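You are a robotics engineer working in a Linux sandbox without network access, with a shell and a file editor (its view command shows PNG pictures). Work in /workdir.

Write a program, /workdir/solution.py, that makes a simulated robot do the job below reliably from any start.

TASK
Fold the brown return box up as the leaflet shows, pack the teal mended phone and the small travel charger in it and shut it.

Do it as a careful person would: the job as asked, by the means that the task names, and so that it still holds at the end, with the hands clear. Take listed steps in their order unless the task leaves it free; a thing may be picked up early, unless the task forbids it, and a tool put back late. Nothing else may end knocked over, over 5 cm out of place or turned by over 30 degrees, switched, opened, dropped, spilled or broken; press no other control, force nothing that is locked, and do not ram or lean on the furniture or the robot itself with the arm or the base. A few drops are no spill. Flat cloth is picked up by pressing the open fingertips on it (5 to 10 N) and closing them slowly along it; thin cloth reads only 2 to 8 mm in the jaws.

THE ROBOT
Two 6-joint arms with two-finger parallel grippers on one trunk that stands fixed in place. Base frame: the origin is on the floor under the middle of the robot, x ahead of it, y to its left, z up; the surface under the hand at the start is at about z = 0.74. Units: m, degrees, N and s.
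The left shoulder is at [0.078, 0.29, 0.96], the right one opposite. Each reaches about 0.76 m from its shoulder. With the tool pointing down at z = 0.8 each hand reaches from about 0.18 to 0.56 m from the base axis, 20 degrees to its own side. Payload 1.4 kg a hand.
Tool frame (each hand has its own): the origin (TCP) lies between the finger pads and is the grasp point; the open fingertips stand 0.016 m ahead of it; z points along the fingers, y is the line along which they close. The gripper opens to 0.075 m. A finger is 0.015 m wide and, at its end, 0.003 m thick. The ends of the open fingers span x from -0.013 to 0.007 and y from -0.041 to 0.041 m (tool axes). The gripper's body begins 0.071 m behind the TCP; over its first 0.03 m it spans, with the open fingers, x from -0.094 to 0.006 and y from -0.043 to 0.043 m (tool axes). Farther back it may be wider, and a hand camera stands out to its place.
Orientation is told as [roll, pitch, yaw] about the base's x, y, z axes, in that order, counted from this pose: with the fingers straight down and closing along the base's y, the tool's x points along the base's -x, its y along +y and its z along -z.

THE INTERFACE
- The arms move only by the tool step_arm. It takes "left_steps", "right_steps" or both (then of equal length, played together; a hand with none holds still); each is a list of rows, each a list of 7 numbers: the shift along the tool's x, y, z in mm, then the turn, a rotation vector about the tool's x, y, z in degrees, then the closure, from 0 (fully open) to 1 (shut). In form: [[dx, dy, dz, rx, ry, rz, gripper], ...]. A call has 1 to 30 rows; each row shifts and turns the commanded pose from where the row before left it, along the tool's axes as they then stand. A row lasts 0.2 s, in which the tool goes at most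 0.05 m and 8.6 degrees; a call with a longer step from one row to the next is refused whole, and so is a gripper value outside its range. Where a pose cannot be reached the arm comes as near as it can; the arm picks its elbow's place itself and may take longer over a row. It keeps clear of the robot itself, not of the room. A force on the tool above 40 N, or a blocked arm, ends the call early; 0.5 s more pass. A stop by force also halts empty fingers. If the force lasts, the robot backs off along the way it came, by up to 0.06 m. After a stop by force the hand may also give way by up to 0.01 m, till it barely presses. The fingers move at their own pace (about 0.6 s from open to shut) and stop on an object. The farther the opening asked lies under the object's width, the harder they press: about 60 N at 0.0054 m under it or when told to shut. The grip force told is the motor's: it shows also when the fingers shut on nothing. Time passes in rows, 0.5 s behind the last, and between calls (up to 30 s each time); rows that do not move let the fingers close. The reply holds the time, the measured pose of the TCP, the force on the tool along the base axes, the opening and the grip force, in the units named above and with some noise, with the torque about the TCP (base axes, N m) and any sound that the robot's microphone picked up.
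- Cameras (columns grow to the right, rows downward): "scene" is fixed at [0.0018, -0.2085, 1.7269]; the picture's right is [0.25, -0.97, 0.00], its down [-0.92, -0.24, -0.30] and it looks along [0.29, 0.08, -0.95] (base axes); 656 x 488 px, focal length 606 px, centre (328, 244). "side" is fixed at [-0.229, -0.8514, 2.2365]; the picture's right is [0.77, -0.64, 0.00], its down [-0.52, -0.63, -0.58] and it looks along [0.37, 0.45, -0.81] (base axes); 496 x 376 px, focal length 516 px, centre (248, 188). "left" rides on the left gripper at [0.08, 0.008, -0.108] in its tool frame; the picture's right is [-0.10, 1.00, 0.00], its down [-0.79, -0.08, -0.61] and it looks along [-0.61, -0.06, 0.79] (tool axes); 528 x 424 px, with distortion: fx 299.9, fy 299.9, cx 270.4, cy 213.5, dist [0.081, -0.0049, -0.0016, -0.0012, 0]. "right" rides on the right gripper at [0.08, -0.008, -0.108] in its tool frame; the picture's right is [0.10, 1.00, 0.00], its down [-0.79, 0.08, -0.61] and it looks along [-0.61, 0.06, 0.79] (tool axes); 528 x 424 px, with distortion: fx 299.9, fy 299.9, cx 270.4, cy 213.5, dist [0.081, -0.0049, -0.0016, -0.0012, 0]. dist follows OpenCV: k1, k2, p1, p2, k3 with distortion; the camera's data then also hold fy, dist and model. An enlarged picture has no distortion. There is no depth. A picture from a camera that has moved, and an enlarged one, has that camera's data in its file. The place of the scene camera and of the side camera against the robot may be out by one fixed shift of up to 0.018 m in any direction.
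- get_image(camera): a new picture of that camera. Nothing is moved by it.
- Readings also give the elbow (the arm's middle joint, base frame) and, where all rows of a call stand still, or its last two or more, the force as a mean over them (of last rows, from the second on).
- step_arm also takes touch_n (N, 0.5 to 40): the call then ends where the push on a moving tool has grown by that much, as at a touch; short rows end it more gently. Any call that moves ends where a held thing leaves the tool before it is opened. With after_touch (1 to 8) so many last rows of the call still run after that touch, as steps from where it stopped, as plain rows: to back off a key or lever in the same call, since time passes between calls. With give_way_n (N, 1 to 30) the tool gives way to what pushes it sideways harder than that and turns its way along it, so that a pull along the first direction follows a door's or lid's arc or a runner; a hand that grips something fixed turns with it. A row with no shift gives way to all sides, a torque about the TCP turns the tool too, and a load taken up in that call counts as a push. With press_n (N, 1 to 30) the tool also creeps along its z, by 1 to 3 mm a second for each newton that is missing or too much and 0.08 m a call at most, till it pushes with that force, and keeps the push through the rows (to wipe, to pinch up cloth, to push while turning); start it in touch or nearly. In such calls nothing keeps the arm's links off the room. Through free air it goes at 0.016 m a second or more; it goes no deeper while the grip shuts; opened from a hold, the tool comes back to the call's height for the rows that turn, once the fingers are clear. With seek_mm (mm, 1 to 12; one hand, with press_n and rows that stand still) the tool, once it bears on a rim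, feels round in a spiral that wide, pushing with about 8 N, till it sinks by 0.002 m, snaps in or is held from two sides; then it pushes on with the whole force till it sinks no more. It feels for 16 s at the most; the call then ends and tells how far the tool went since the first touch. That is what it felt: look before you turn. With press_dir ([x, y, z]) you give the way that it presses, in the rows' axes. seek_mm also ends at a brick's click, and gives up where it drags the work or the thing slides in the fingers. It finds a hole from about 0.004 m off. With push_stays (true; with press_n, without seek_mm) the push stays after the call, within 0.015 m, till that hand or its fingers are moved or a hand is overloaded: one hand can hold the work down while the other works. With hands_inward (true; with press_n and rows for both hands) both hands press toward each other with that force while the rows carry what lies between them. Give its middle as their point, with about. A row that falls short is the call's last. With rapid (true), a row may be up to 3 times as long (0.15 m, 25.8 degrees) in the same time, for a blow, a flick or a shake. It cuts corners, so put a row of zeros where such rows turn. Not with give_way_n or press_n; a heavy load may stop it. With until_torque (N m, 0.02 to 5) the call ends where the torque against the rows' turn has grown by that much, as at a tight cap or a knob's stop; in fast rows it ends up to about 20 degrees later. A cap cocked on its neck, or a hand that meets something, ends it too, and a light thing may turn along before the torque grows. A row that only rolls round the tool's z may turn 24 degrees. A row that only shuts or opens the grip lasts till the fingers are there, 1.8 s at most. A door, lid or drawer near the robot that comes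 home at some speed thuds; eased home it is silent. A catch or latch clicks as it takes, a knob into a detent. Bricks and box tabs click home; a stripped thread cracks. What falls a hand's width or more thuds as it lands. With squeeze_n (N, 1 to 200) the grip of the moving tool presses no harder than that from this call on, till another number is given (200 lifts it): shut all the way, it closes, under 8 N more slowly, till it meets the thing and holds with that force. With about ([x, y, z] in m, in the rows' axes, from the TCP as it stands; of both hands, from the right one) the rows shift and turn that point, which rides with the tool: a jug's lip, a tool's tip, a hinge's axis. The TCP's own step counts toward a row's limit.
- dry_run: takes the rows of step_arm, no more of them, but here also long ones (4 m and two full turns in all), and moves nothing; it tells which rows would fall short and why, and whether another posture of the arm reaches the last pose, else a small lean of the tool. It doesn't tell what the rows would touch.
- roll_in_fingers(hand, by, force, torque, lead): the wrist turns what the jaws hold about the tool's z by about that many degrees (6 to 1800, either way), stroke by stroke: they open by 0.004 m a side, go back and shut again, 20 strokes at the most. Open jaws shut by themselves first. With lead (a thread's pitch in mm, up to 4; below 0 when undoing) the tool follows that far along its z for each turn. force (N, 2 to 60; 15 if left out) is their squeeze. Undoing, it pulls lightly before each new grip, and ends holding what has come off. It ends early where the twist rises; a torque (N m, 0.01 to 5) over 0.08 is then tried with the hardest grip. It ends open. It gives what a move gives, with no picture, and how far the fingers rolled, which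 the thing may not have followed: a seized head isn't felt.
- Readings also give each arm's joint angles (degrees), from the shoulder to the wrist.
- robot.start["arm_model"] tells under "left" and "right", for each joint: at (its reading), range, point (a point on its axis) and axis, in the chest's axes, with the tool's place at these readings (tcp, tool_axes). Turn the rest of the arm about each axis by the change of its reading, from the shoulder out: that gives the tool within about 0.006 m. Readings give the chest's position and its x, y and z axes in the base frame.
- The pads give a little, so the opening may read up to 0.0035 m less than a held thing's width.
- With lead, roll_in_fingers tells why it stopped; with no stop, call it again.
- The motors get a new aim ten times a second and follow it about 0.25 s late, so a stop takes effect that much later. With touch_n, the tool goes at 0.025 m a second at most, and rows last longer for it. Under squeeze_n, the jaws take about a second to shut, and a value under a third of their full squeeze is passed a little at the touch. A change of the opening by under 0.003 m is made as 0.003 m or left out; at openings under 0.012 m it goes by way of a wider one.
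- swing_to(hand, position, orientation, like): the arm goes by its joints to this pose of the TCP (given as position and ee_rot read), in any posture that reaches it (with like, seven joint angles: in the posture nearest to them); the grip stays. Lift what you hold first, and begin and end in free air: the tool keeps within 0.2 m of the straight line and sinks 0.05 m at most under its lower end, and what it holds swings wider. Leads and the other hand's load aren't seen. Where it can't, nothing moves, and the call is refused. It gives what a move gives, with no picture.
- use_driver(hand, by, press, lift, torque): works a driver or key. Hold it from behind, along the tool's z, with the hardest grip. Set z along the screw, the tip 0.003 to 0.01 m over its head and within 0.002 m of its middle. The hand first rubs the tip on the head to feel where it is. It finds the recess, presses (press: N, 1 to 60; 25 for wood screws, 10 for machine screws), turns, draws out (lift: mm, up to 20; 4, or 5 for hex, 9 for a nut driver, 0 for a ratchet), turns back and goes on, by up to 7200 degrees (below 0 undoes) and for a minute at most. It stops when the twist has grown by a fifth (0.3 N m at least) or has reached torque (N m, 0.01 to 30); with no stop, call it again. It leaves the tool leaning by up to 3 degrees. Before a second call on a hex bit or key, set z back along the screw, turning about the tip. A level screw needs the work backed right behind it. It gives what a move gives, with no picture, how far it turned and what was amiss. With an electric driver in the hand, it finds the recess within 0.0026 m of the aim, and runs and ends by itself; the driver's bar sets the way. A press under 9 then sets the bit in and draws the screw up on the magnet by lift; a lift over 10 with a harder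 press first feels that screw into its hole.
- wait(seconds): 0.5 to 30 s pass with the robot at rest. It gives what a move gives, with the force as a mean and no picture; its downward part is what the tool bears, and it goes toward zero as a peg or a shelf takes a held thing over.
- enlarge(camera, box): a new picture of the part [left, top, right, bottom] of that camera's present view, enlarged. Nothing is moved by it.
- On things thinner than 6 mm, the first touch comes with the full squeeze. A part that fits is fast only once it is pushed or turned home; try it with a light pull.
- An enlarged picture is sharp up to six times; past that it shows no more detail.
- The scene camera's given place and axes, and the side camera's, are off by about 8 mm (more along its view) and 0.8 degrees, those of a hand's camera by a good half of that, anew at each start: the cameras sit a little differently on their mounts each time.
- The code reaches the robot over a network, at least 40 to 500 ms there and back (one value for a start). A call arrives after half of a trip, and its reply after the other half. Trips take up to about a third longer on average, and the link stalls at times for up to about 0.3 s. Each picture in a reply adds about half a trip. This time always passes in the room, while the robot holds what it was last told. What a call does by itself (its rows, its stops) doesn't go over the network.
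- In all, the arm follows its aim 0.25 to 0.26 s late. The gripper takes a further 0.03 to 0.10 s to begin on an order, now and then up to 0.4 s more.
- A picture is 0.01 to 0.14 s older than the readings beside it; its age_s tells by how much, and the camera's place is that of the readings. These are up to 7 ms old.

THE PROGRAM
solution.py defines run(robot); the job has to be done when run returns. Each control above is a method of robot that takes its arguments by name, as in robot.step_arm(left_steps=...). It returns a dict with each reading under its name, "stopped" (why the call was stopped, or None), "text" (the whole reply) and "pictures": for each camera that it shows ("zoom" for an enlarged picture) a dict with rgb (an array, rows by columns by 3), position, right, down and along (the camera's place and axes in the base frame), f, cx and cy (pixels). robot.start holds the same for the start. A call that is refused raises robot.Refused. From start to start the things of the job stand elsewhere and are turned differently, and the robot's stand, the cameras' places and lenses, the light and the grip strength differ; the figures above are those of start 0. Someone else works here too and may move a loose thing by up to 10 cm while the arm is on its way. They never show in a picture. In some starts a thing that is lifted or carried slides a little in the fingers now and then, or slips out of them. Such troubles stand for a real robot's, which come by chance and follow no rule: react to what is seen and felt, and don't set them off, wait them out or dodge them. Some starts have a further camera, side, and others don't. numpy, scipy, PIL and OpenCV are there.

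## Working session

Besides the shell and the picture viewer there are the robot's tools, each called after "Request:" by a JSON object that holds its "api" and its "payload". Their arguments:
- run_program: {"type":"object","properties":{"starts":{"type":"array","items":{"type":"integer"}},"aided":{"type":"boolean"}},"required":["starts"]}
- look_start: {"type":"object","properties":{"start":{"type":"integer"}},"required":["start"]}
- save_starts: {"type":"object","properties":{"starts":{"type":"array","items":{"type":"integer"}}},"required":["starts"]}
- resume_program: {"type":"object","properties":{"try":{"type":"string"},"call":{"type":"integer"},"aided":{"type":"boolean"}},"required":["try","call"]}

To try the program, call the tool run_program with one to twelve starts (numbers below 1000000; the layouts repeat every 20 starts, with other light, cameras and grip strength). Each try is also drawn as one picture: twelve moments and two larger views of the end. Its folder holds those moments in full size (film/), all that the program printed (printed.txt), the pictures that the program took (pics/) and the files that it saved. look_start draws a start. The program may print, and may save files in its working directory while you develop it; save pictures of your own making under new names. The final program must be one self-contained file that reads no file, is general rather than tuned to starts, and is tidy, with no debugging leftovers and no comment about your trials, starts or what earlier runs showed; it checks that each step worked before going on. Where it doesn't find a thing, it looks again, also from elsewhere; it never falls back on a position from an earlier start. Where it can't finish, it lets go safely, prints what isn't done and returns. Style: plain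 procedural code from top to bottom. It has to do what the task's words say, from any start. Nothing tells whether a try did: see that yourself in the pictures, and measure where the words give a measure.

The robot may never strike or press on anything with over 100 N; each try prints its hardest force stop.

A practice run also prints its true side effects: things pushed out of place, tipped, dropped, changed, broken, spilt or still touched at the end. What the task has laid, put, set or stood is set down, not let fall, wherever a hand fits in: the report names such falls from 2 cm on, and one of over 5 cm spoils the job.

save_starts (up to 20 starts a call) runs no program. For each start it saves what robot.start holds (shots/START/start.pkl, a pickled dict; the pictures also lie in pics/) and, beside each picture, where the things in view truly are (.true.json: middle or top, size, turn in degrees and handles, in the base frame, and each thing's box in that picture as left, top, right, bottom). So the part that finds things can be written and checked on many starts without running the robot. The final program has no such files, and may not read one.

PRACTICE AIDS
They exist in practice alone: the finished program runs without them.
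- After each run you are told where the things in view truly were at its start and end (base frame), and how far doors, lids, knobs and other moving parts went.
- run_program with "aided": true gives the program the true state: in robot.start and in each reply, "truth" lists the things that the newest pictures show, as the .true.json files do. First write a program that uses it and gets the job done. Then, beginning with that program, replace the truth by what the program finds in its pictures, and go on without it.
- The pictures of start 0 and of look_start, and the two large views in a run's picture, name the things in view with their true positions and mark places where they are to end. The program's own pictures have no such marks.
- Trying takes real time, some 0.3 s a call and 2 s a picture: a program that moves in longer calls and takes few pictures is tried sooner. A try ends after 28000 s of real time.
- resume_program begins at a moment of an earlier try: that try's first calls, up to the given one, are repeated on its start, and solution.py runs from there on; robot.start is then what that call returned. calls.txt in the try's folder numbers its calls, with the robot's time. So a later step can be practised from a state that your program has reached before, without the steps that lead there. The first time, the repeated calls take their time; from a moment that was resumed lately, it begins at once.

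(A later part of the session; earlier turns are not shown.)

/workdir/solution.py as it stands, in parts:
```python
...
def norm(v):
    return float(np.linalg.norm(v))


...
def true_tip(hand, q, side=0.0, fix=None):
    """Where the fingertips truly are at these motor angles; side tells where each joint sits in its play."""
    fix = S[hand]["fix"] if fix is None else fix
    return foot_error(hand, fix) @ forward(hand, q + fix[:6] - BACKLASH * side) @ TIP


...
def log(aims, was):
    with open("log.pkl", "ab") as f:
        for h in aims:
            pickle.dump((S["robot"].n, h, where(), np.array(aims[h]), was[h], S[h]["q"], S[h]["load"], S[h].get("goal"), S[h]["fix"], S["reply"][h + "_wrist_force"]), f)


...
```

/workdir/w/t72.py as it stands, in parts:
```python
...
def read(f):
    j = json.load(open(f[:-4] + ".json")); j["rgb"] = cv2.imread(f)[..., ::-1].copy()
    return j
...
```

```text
truly, parts that move: brown return box lid flap turns from 90 (shut) to 0 (open) degrees: 0 at the start, -0.9 to 123.8 on the way, 85.3 at the end; brown return box lid turns from 90 (shut) to 0 (open) degrees: 0 at the start, -0.6 to 94 on the way, 94 at the end; brown return box left lid wing turns from 90 (shut) to 0 (open) degrees: 0 at the start, 0 to 172 on the way, 93.4 at the end; brown return box back wall turns from 90 (shut) to 0 (open) degrees: 0 at the start, -1.1 to 90.7 on the way, 86.8 at the end; brown return box right lid wing turns from 90 (shut) to 0 (open) degrees: 0 at the start, 0 to 169.9 on the way, 91.1 at the end; brown return box left back ear turns from 90 (shut) to 0 (open) degrees: 0 at the start, -1.3 to 168.1 on the way, 89.5 at the end; brown return box right back ear turns from 90 (shut) to 0 (open) degrees: 0 at the start, -5.9 to 168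 on the way, 89.6 at the end; brown return box left side turns from 90 (shut) to 0 (open) degrees: -0 at the start, -0 to 135 on the way, 91.5 at the end
cal 0.63 2.1 [(7, 10), (7, 14)] edge 0.244 0 0.245
40 room 495,169,90
58 lay th 422,170,96
c -5 104 first 424,175,97 Lside 70
f 2.1 r 58 f 4.2 c 0 167 second 425,173,95 ERR [-0.9 -2.8 -0.3] Rside 77(80)
lag 5 191 move t 376,172,1 ERR [-1.6  0.3 -0.4]
300 ears 377,175,1 LfrE 80(82) LbkE 91(92) RfrE 80 RbkE 93(93)
aside 15 f 4.6 f 4.6 >> 381 click, click 396 front 373,181,2
lag 2 417 move t 343,71,-0
461 back 338,65,-0 bk 42(40)
f 4.2 [ the other arm] r 50 f 0.7 c 0 528 flap 338,68,-1 flap 64(64)
lag 4 551 move t 477,116,90
f 4.2 [ the other arm] [ the other arm] r 42 f 4.9 c -2 671 left w 481,123,93 Lwing 91
f 4.2 r 58 f 1.4 c 1 774 right  484,120,91 Rwing 94(92)
lag 6 796 move t 345,110,-7
832 phone 346,110,-7
865 charge 346,110,-7
STOP track:351/shut_lid row 3 (left hand): the held thing left the tool; the comman
934 lid 342,117,-8 bk 88(87) lid 92(94) flap 86

start 45: the program ran to its end; ended at 1183 s after 729 calls; force stops 1, the hardest at 40 N; side effects: none; picture: runs/163_start45/film.png
truly, at the start (base frame, m): brown return box middle [0.481, 0.249, 0.747], turned 134.0 degrees; teal mended phone middle [0.525, -0.035, 0.754], turned 40.0 degrees; brown return box inside top [0.479, 0.248, 0.749], turned 134.0 degrees; small travel charger middle [0.305, -0.094, 0.757], turned -83.0 degrees; brown return box right back ear middle [0.352, 0.265, 0.747], turned to 0.0 degrees (shut 90.0, open 0.0); brown return box right side middle [0.41, 0.321, 0.747], turned to 0.0 degrees (shut 90.0, open 0.0); brown return box right lid wing middle [0.303, 0.202, 0.747], turned to 0.0 degrees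 (shut 90.0, open 0.0); brown return box back wall middle [0.422, 0.192, 0.747], turned to -0.0 degrees (shut 90.0, open 0.0); brown return box lid middle [0.368, 0.139, 0.747], turned to 0.0 degrees (shut 90.0, open 0.0); brown return box right front ear middle [0.469, 0.379, 0.747], turned to -0.0 degrees (shut 90.0, open 0.0); brown return box front wall middle [0.539, 0.306, 0.747], turned to -0.0 degrees (shut 90.0, open 0.0); brown return box lid flap middle [0.317, 0.089, 0.747], turned to 0.0 degrees (shut 90.0, open 0.0); brown return box wall top middle [0.555, 0.322, 0.747], turned to 0.0 degrees (shut 90.0, open 0.0); brown return box left back ear middle [0.494, 0.121, 0.747], turned to 0.0 degrees (shut 90.0, open 0.0); brown return box left side middle [0.551, 0.177, 0.747], turned to 0.0 degrees (shut 90.0, open 0.0); brown return box inner wall middle [0.571, 0.338, 0.747], turned to 0.0 degrees (shut 90.0, open 0.0)
truly, at the end (base frame, m): brown return box middle [0.413, 0.179, 0.747], turned 2.0 degrees; teal mended phone middle [0.526, -0.034, 0.754], turned 40.0 degrees; brown return box inside top [0.413, 0.181, 0.749], turned 2.0 degrees; small travel charger middle [0.302, -0.155, 0.757], turned -84.0 degrees; brown return box left lid wing middle [0.316, 0.336, 0.748], turned to 0.5 degrees (shut 90.0, open 0.0); brown return box lid flap middle [0.405, 0.408, 0.748], turned to 0.1 degrees (shut 90.0, open 0.0); brown return box lid middle [0.407, 0.336, 0.748], turned to 0.1 degrees (shut 90.0, open 0.0); brown return box left back ear middle [0.337, 0.234, 0.776], turned to 92.5 degrees (shut 90.0, open 0.0); brown return box back wall middle [0.41, 0.261, 0.747], turned to -0.0 degrees (shut 90.0, open 0.0); brown return box left side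 middle [0.321, 0.176, 0.764], turned to 56.6 degrees (shut 90.0, open 0.0); brown return box right lid wing middle [0.499, 0.342, 0.748], turned to 0.5 degrees (shut 90.0, open 0.0); brown return box right back ear middle [0.482, 0.239, 0.775], turned to 92.6 degrees (shut 90.0, open 0.0); brown return box left front ear middle [0.342, 0.111, 0.776], turned to 71.8 degrees (shut 90.0, open 0.0); brown return box right side middle [0.504, 0.182, 0.765], turned to 61.6 degrees (shut 90.0, open 0.0); brown return box inner wall middle [0.416, 0.093, 0.804], turned to 20.4 degrees (shut 90.0, open 0.0); brown return box front wall middle [0.415, 0.106, 0.763], turned to 52.8 degrees (shut 90.0, open 0.0)
truly, parts that move: brown return box right back ear turns from 90 (shut) to 0 (open) degrees: 0 at the start, 0 to 169.6 on the way, 92.6 at the end; brown return box right side turns from 90 (shut) to 0 (open) degrees: 0 at the start, -1.5 to 106.8 on the way, 61.6 at the end; brown return box right lid wing turns from 90 (shut) to 0 (open) degrees: 0 at the start, 0 to 0.5 on the way, 0.5 at the end; brown return box back wall turns from 90 (shut) to 0 (open) degrees: -0 at the start, -0.9 to 3.1 on the way, -0 at the end; brown return box lid turns from 90 (shut) to 0 (open) degrees: 0 at the start, -0.6 to 1.8 on the way, 0.1 at the end; brown return box right front ear turns from 90 (shut) to 0 (open) degrees: -0 at the start, -0 to 152.1 on the way, 83.7 at the end; brown return box front wall turns from 90 (shut) to 0 (open) degrees: -0 at the start, -0.8 to 91.9 on the way, 52.8 at the end; brown return box lid flap turns from 90 (shut) to 0 (open) degrees: 0 at the start, 0 to 0.1 on the way, 0.1 at the end
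cal 0.72 2.2 [(7, 6), (7, 8)] edge 0.348 3 0.249
68 room 470,256,135
89 lay th 424,278,92
c -7 133 first 425,286,93 ERR [-0.2 -1.8 -1.2] Lside 70(69)
f 2.1 r 58 f 6.3 c -4 202 second 427,268,90 Rside 64(62)
lag 5 222 move t 387,168,3
blocked l[147 -93   3] w14 F[ 4 -2  0] box+2+2+0t0 | LfrE 84, Lside 67, Rside 62 
off fold_ear:1496/fold_ears [17.5 -6.  -1.7] [-22.8  72.5  36.6  62.6  21.4  63.2] [-0.1 -1.6 -0.3 -0.5  0.3  0.4] [ 0.1 -0.1  0.2  4.1  0.1  0.1] 0.012
Could not ears this time: something is in the way of the left hand
324 ears 388,170,3 LfrE 82(84) LbkE 93(93) RbkE 93(94)
361 ears 388,171,3 RfrE 83
aside 15 f 2.5 f 3.9 STOP press_tab:1677/lock_fron row 2 (left hand): the force on the tool passed its limit a
Could not front this time: stopped in row 2 (left hand): the force on the tool passed its limit at 40 N (the readings are from after the stop); the commanded pose is now the measured one
475 front 390,212,4 ERR [-3.5 -0.2 -1.6] fr 56 top 2(48!) inner 56(56) Lside 73(70) LfrE 74(84!)
lag 2 493 move t 389,170,3 inner 64(56!) LfrE 74(84!)
aside 15 f 1.1 f 1.1 600 front 391,184,3 inner 58(19!) Lside 54(53) LfrE 68(69)
lag 2 621 move t 385,169,3 inner 56(19!) Lside 67(69) LfrE 81(82)
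aside 15 f 1.1 f 1.1 729 front 405,185,3 inner 30(20!)
NOT DONE: could not front

start 46: the program ran to its end; ended at 1465 s after 914 calls; force stops 1, the hardest at 40 N; side effects: none; picture: runs/163_start46/film.png
truly, at the start (base frame, m): brown return box middle [0.405, 0.143, 0.747], turned -92.0 degrees; teal mended phone middle [0.484, -0.181, 0.754], turned -107.0 degrees; brown return box inside top [0.407, 0.143, 0.749], turned -92.0 degrees; small travel charger middle [0.29, -0.237, 0.757], turned 96.0 degrees; brown return box front wall middle [0.324, 0.146, 0.747], turned to -0.0 degrees (shut 90.0, open 0.0); brown return box wall top middle [0.301, 0.147, 0.747], turned to 0.0 degrees (shut 90.0, open 0.0); brown return box inner wall middle [0.278, 0.148, 0.747], turned to 0.0 degrees (shut 90.0, open 0.0); brown return box right front ear middle [0.318, 0.046, 0.747], turned to -0.0 degrees (shut 90.0, open 0.0); brown return box right side middle [0.401, 0.042, 0.747], turned to 0.0 degrees (shut 90.0, open 0.0); brown return box left front ear middle [0.327, 0.247, 0.747], turned to -0.0 degrees (shut 90.0, open 0.0); brown return box left side middle [0.409, 0.244, 0.747], turned to -0.0 degrees (shut 90.0, open 0.0); brown return box back wall middle [0.486, 0.14, 0.747], turned to 0.0 degrees (shut 90.0, open 0.0); brown return box right back ear middle [0.481, 0.039, 0.747], turned to 0.0 degrees (shut 90.0, open 0.0); brown return box left back ear middle [0.489, 0.241, 0.747], turned to 0.0 degrees (shut 90.0, open 0.0); brown return box lid middle [0.562, 0.137, 0.747], turned to 0.0 degrees (shut 90.0, open 0.0); brown return box right lid wing middle [0.561, 0.046, 0.747], turned to 0.0 degrees (shut 90.0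, open 0.0)
truly, at the end (base frame, m): brown return box middle [0.344, 0.117, 0.747], turned -10.0 degrees; teal mended phone middle [0.346, 0.142, 0.757], turned 170.0 degrees; brown return box inside top [0.344, 0.119, 0.749], turned -10.0 degrees; small travel charger middle [0.353, 0.098, 0.76], turned -9.0 degrees; brown return box left back ear middle [0.295, 0.184, 0.767], turned to 89.9 degrees (shut 90.0, open 0.0); brown return box back wall middle [0.354, 0.179, 0.767], turned to 87.0 degrees (shut 90.0, open 0.0); brown return box left lid wing middle [0.27, 0.135, 0.77], turned to 94.7 degrees (shut 90.0, open 0.0); brown return box left side middle [0.263, 0.131, 0.767], turned to 89.7 degrees (shut 90.0, open 0.0); brown return box lid middle [0.345, 0.124, 0.784], turned to 95.3 degrees (shut 90.0, open 0.0); brown return box left front ear middle [0.277, 0.069, 0.767], turned to 89.5 degrees (shut 90.0, open 0.0)
truly, parts that move: brown return box front wall turns from 90 (shut) to 0 (open) degrees: -0 at the start, -1 to 91.8 on the way, 89.3 at the end; brown return box wall top turns from 90 (shut) to 0 (open) degrees: 0 at the start, -0.2 to 98.2 on the way, 79.2 at the end; brown return box inner wall turns from 90 (shut) to 0 (open) degrees: 0 at the start, 0 to 109.3 on the way, 99.6 at the end; brown return box right front ear turns from 90 (shut) to 0 (open) degrees: -0 at the start, -3.9 to 151.6 on the way, 89.5 at the end; brown return box right side turns from 90 (shut) to 0 (open) degrees: 0 at the start, 0 to 136.5 on the way, 89.7 at the end; brown return box left front ear turns from 90 (shut) to 0 (open) degrees: -0 at the start, -1.4 to 150.4 on the way, 89.5 at the end; brown return box left side turns from 90 (shut) to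 0 (open) degrees: -0 at the start, -1.4 to 134.7 on the way, 89.7 at the end; brown return box back wall turns from 90 (shut) to 0 (open) degrees: 0 at the start, -1.2 to 90.9 on the way, 87 at the end
cal 0.59 2.1 [(7, 10), (7, 10)] edge 0.215 3 0.218
40 room 413,147,-92
c -4 84 first 415,151,-92 Rside 72
f 1.4 r 58 f 0.7 c -7 145 second 428,141,-90 Lside 72(74)
lag 6 169 move t 391,145,3
275 ears 391,148,3 LfrE 81(83) LbkE 93(94) RfrE 81 RbkE 93(94)
aside 15 f 3.2 f 3.2 >> 370 click, click STOP press_tab:1677/lock_fron row 4 (left hand): the force on the tool passed its limit a
Could not front this time: stopped in row 4 (left hand): the force on the tool passed its limit at 40 N (the readings are from after the stop); the commanded pose is now the measured one
387 front 390,154,2
lag 2 408 move t 353,39,4
449 back 352,36,4 bk 36(42) lid 12(3!)
f 2.8 r 58 f 2.1 c 1 515 flap 352,38,3 lid 0(2) flap 65(66)
lag 7 538 move t 486,89,90
f 4.9 [ the other arm] r 50 f 2.1 c 1 652 left w 489,93,92 Lwing 93
f 2.8 r 58 f 1.4 c 3 748 right  492,92,91 Rwing 95(94)
lag 5 772 move t 353,110,-7
phone 0.03 [-1.6 -6.9  0. ] -0.88
812 phone 353,109,-7
844 charge 353,109,-7
STOP track:351/shut_lid row 3 (left hand): the held thing left the tool; the comman
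914 lid 352,121,-9 bk 88(87) lid 92(95) flap 86

start 47: the program ran to its end; ended at 1319 s after 850 calls; force stops 0; side effects: none; picture: runs/163_start47/film.png
truly, at the start (base frame, m): brown return box middle [0.507, 0.18, 0.747], turned 7.0 degrees; teal mended phone middle [0.541, -0.162, 0.754], turned 64.0 degrees; brown return box inside top [0.507, 0.182, 0.749], turned 7.0 degrees; small travel charger middle [0.411, -0.083, 0.757], turned 56.0 degrees; brown return box left lid wing middle [0.397, 0.327, 0.747], turned to 0.0 degrees (shut 90.0, open 0.0); brown return box lid flap middle [0.479, 0.407, 0.747], turned to -0.0 degrees (shut 90.0, open 0.0); brown return box left back ear middle [0.397, 0.247, 0.747], turned to 0.0 degrees (shut 90.0, open 0.0); brown return box lid middle [0.488, 0.336, 0.747], turned to -0.0 degrees (shut 90.0, open 0.0); brown return box back wall middle [0.497, 0.261, 0.747], turned to 0.0 degrees (shut 90.0, open 0.0); brown return box right lid wing middle [0.578, 0.35, 0.747], turned to 0.0 degrees (shut 90.0, open 0.0); brown return box left side middle [0.407, 0.167, 0.747], turned to -0.0 degrees (shut 90.0, open 0.0)
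truly, at the end (base frame, m): brown return box middle [0.422, 0.108, 0.747], turned -5.0 degrees; teal mended phone middle [0.541, -0.161, 0.754], turned 64.0 degrees; brown return box inside top [0.422, 0.11, 0.749], turned -5.0 degrees; small travel charger middle [0.411, -0.082, 0.757], turned 56.0 degrees; brown return box left lid wing middle [0.358, 0.244, 0.818], turned to 92.0 degrees (shut 90.0, open 0.0); brown return box lid flap middle [0.438, 0.281, 0.857], turned to 73.5 degrees (shut 90.0, open 0.0); brown return box lid middle [0.435, 0.245, 0.806], turned to 6.3 degrees (shut 90.0, open 0.0); brown return box left back ear middle [0.368, 0.171, 0.767], turned to 91.2 degrees (shut 90.0, open 0.0); brown return box right lid wing middle [0.51, 0.23, 0.819], turned to 93.0 degrees (shut 90.0, open 0.0); brown return box back wall middle [0.429, 0.186, 0.759], turned to 34.1 degrees (shut 90.0, open 0.0); brown return box left side middle [0.341, 0.116, 0.767], turned to 88.8 degrees (shut 90.0, open 0.0)
truly, parts that move: brown return box left lid wing turns from 90 (shut) to 0 (open) degrees: 0 at the start, 0 to 168.7 on the way, 92 at the end; brown return box lid flap turns from 90 (shut) to 0 (open) degrees: -0 at the start, -0 to 142.1 on the way, 73.5 at the end; brown return box left back ear turns from 90 (shut) to 0 (open) degrees: 0 at the start, -0.1 to 167.3 on the way, 91.2 at the end; brown return box lid turns from 90 (shut) to 0 (open) degrees: -0 at the start, -0.5 to 22.2 on the way, 6.3 at the end; brown return box back wall turns from 90 (shut) to 0 (open) degrees: 0 at the start, -0.6 to 87.9 on the way, 34.1 at the end; brown return box right lid wing turns from 90 (shut) to 0 (open) degrees: 0 at the start, 0 to 170.7 on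 the way, 93 at the end; brown return box left side turns from 90 (shut) to 0 (open) degrees: -0 at the start, -0 to 133.8 on the way, 88.8 at the end; brown return box left front ear turns from 90 (shut) to 0 (open) degrees: -0 at the start, -0.1 to 150.3 on the way, 89.5 at the end
cal 0.83 3.0 [(7, 6), (7, 6)] edge 0.31 -1 0.388
40 room 522,176,7
62 lay th 493,240,92 ERR [-1.8  0.2 -0.1]
c -3 106 first 494,243,93 Lside 70
f 1.4 r 58 f 3.5 c -2 169 second 497,235,90 ERR [-1.6 -0.4 -0.1] Rside 76(75)
lag 6 192 move t m95/100 432,175,2
305 ears 431,178,1 LfrE 83(84) LbkE 91(92) RfrE 81 RbkE 94(96)
aside 22.5 f 3.2 f 3.2 >> 387 click, click 402 front 432,186,1
lag 2 422 move t 428,91,-1
465 back m94/100 428,88,-1 ERR [-1.1 -3.   0.4] bk 34(41!) lid 16(9)
f 7.7 r 58 f 2.1 c 1 539 flap m95/100 431,97,-1 bk 42(36) lid 0(6) flap 60(74!)
lag 4 563 move t 555,135,89 flap 60(74!)
f 4.9 r 42 f 2.8 c 1 668 left w 559,142,92 flap 60(74!) Lwing 90
f 4.2 r 58 f 0.7 c 2 772 right  563,139,90 flap 60(74!) Rwing 94(93)
lag 6 796 move t 434,104,-6 ERR [-1.8 -0.2 -0.6] flap 64(74!)
Could not phone this time: the phone is gone
814 phone m96/100 434,104,-6 ERR [-1.8 -0.2 -0.6] flap 64(74!)
Could not phone this time: the phone is gone
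832 phone m96/100 434,104,-6 ERR [-1.8 -0.2 -0.6] flap 64(74!)
Could not phone this time: the phone is gone
850 phone m96/100 434,104,-6 ERR [-1.8 -0.2 -0.6] flap 64(74!)
NOT DONE: could not phone

start 48: the program ran to its end; ended at 1351 s after 977 calls; force stops 0; side effects: none; picture: runs/163_start48/film.png
truly, at the start (base frame, m): brown return box middle [0.536, 0.14, 0.747], turned 144.0 degrees; teal mended phone middle [0.603, -0.223, 0.754], turned 87.0 degrees; brown return box inside top [0.535, 0.139, 0.749], turned 144.0 degrees; small travel charger middle [0.392, -0.221, 0.757], turned -114.0 degrees; brown return box right front ear middle [0.502, 0.266, 0.747], turned to -0.0 degrees (shut 90.0, open 0.0); brown return box right side middle [0.454, 0.2, 0.747], turned to 0.0 degrees (shut 90.0, open 0.0); brown return box right back ear middle [0.407, 0.134, 0.747], turned to 0.0 degrees (shut 90.0, open 0.0); brown return box wall top middle [0.597, 0.224, 0.747], turned to -0.0 degrees (shut 90.0, open 0.0); brown return box front wall middle [0.583, 0.206, 0.747], turned to -0.0 degrees (shut 90.0, open 0.0); brown return box inner wall middle [0.61, 0.243, 0.747], turned to -0.0 degrees (shut 90.0, open 0.0); brown return box right lid wing middle [0.368, 0.064, 0.747], turned to 0.0 degrees (shut 90.0, open 0.0)
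truly, at the end (base frame, m): brown return box middle [0.374, 0.118, 0.747], turned -8.0 degrees; teal mended phone middle [0.377, 0.14, 0.757], turned -7.0 degrees; brown return box inside top [0.374, 0.119, 0.749], turned -8.0 degrees; small travel charger middle [0.363, 0.094, 0.76], turned 172.0 degrees; brown return box left back ear middle [0.323, 0.184, 0.767], turned to 89.7 degrees (shut 90.0, open 0.0); brown return box back wall middle [0.383, 0.18, 0.767], turned to 86.9 degrees (shut 90.0, open 0.0); brown return box left lid wing middle [0.299, 0.133, 0.771], turned to 92.8 degrees (shut 90.0, open 0.0); brown return box left side middle [0.293, 0.129, 0.767], turned to 89.7 degrees (shut 90.0, open 0.0); brown return box lid middle [0.375, 0.125, 0.785], turned to 94.4 degrees (shut 90.0, open 0.0); brown return box right back ear middle [0.441, 0.167, 0.767], turned to 89.7 degrees (shut 90.0, open 0.0)
truly, parts that move: brown return box right front ear turns from 90 (shut) to 0 (open) degrees: -0 at the start, -8.2 to 150.5 on the way, 89.5 at the end; brown return box right side turns from 90 (shut) to 0 (open) degrees: 0 at the start, -2 to 138.3 on the way, 89.5 at the end; brown return box right back ear turns from 90 (shut) to 0 (open) degrees: 0 at the start, -8.2 to 169.1 on the way, 89.7 at the end; brown return box wall top turns from 90 (shut) to 0 (open) degrees: -0 at the start, -0.2 to 98.2 on the way, 79 at the end; brown return box front wall turns from 90 (shut) to 0 (open) degrees: -0 at the start, -1.4 to 91.7 on the way, 89.4 at the end; brown return box inner wall turns from 90 (shut) to 0 (open) degrees: -0 at the start, -0 to 109.1 on the way, 99.8 at the end; brown return box right lid wing turns from 90 (shut) to 0 (open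) degrees: 0 at the start, 0 to 172 on the way, 92.6 at the end; brown return box back wall turns from 90 (shut) to 0 (open) degrees: -0 at the start, -0.9 to 90.8 on the way, 86.9 at the end
cal 0.66 2.6 [(7, 8), (7, 6)] edge 0.213 1 0.327
40 room 538,136,144
58 lay th 433,135,92
c -3 103 first 434,139,93 Lside 72
f 2.1 r 58 f 4.2 c 0 168 second 436,138,91 Rside 79(81)
lag 6 191 move t 381,141,3
303 ears 383,142,2 LfrE 79(81) LbkE 93(94) RfrE 81 RbkE 91(92)
aside 15 f 2.5 f 2.5 >> 383 click, click 398 front 382,148,2
lag 2 418 move t 374,38,1
461 back 373,38,0 bk 43(41) lid 6(8)
f 5.6 r 58 f 2.1 c 0 530 flap 372,41,-1 flap 63(68)
lag 5 552 move t 519,83,90
f 5.6 [ the other arm] r 50 f 4.9 c 1 669 left w 524,87,92 Lwing 91
f 6.3 r 58 f 1.4 c 1 782 right  527,84,90 Rwing 95(93)
lag 6 805 move t 379,109,-7 flap 70(68)
871 phone 379,109,-7 flap 70(68)
907 charge 379,109,-7
977 lid 375,116,-8 bk 88(87) lid 92(94) flap 86

start 49: the program ran to its end; ended at 1634 s after 925 calls; force stops 0; side effects: none; picture: runs/163_start49/film.png
truly, at the start (base frame, m): brown return box middle [0.395, 0.147, 0.747], turned -123.0 degrees; teal mended phone middle [0.455, -0.27, 0.754], turned 83.0 degrees; brown return box inside top [0.397, 0.146, 0.749], turned -123.0 degrees; small travel charger middle [0.359, -0.231, 0.757], turned 32.0 degrees; brown return box right front ear middle [0.271, 0.108, 0.747], turned to -0.0 degrees (shut 90.0, open 0.0); brown return box right side middle [0.34, 0.063, 0.747], turned to 0.0 degrees (shut 90.0, open 0.0); brown return box front wall middle [0.327, 0.192, 0.747], turned to -0.0 degrees (shut 90.0, open 0.0); brown return box wall top middle [0.308, 0.204, 0.747], turned to 0.0 degrees (shut 90.0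, open 0.0); brown return box inner wall middle [0.289, 0.217, 0.747], turned to 0.0 degrees (shut 90.0, open 0.0); brown return box right back ear middle [0.407, 0.019, 0.747], turned to 0.0 degrees (shut 90.0, open 0.0); brown return box back wall middle [0.463, 0.102, 0.747], turned to -0.0 degrees (shut 90.0, open 0.0); brown return box left front ear middle [0.382, 0.277, 0.747], turned to -0.0 degrees (shut 90.0, open 0.0); brown return box left side middle [0.451, 0.232, 0.747], turned to -0.0 degrees (shut 90.0, open 0.0); brown return box right lid wing middle [0.478, -0.017, 0.747], turned to 0.0 degrees (shut 90.0, open 0.0); brown return box left back ear middle [0.518, 0.187, 0.747], turned to 0.0 degrees (shut 90.0, open 0.0); brown return box lid middle [0.527, 0.061, 0.747], turned to -0.0 degrees (shut 90.0, open 0.0)
truly, at the end (base frame, m): brown return box middle [0.337, 0.113, 0.747], turned -9.0 degrees; teal mended phone middle [0.338, 0.134, 0.757], turned 171.0 degrees; brown return box inside top [0.337, 0.114, 0.749], turned -9.0 degrees; small travel charger middle [0.343, 0.087, 0.76], turned -8.0 degrees; brown return box left back ear middle [0.287, 0.179, 0.767], turned to 90.3 degrees (shut 90.0, open 0.0); brown return box back wall middle [0.347, 0.175, 0.767], turned to 86.9 degrees (shut 90.0, open 0.0); brown return box left lid wing middle [0.263, 0.129, 0.771], turned to 94.7 degrees (shut 90.0, open 0.0); brown return box left side middle [0.256, 0.125, 0.767], turned to 89.7 degrees (shut 90.0, open 0.0); brown return box lid middle [0.338, 0.12, 0.786], turned to 93.9 degrees (shut 90.0, open 0.0); brown return box right back ear middle [0.405, 0.161, 0.767], turned to 90.1 degrees (shut 90.0, open 0.0); brown return box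 left front ear middle [0.271, 0.064, 0.767], turned to 89.5 degrees (shut 90.0, open 0.0)
truly, parts that move: brown return box right front ear turns from 90 (shut) to 0 (open) degrees: -0 at the start, -6.2 to 147.9 on the way, 89.5 at the end; brown return box right side turns from 90 (shut) to 0 (open) degrees: 0 at the start, 0 to 137.6 on the way, 89.7 at the end; brown return box front wall turns from 90 (shut) to 0 (open) degrees: -0 at the start, -1.3 to 91.6 on the way, 89.3 at the end; brown return box wall top turns from 90 (shut) to 0 (open) degrees: 0 at the start, -0.2 to 98.3 on the way, 80.5 at the end; brown return box inner wall turns from 90 (shut) to 0 (open) degrees: 0 at the start, 0 to 109 on the way, 98.3 at the end; brown return box right back ear turns from 90 (shut) to 0 (open) degrees: 0 at the start, -6.1 to 168.6 on the way, 90.1 at the end; brown return box back wall turns from 90 (shut) to 0 (open) degrees: -0 at the start, -1.1 to 90.9 on the way, 86.9 at the end; brown return box left front ear turns from 90 (shut) to 0 (open) degrees: -0 at the start, -2.4 to 150.1 on the way, 89.5 at the end
cal 0.72 2.7 [(7, 10), (7, 12)] edge 0.196 0 0.255
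40 room 404,150,-123
58 lay th 389,131,-91
c -4 103 first 391,135,-92 Rside 72
f 2.1 r 58 f 3.5 c -6 169 second 403,126,-90 Lside 78(80)
lag 8 188 move t 388,124,-4
294 ears 389,128,-4 LfrE 81 LbkE 94(94) RfrE 78 RbkE 95(95)
aside 15 f 3.2 f 3.2 >> 376 click, click 391 front 396,142,-3
lag 3 413 move t 344,23,0
458 back 343,22,1 bk 42(41)
f 4.2 r 58 f 1.4 c 1 527 flap 342,28,-0 flap 42(69!)
lag 5 550 move t 480,67,90 flap 48(69!)
f 4.2 [ the other arm] r 50 f 2.1 c 2 652 left w 484,70,93 flap 48(69!) Lwing 97
f 3.5 r 58 f 1.4 c 3 755 right  487,67,90 lid 12(6) flap 48(69!) Rwing 99(99)
lag 6 779 move t 349,110,-7 flap 46(69!)
819 phone 349,110,-7 flap 46(69!)
855 charge 349,110,-7 flap 46(69!)
925 lid 346,115,-9 bk 84(87) lid 92(94) flap 86
```

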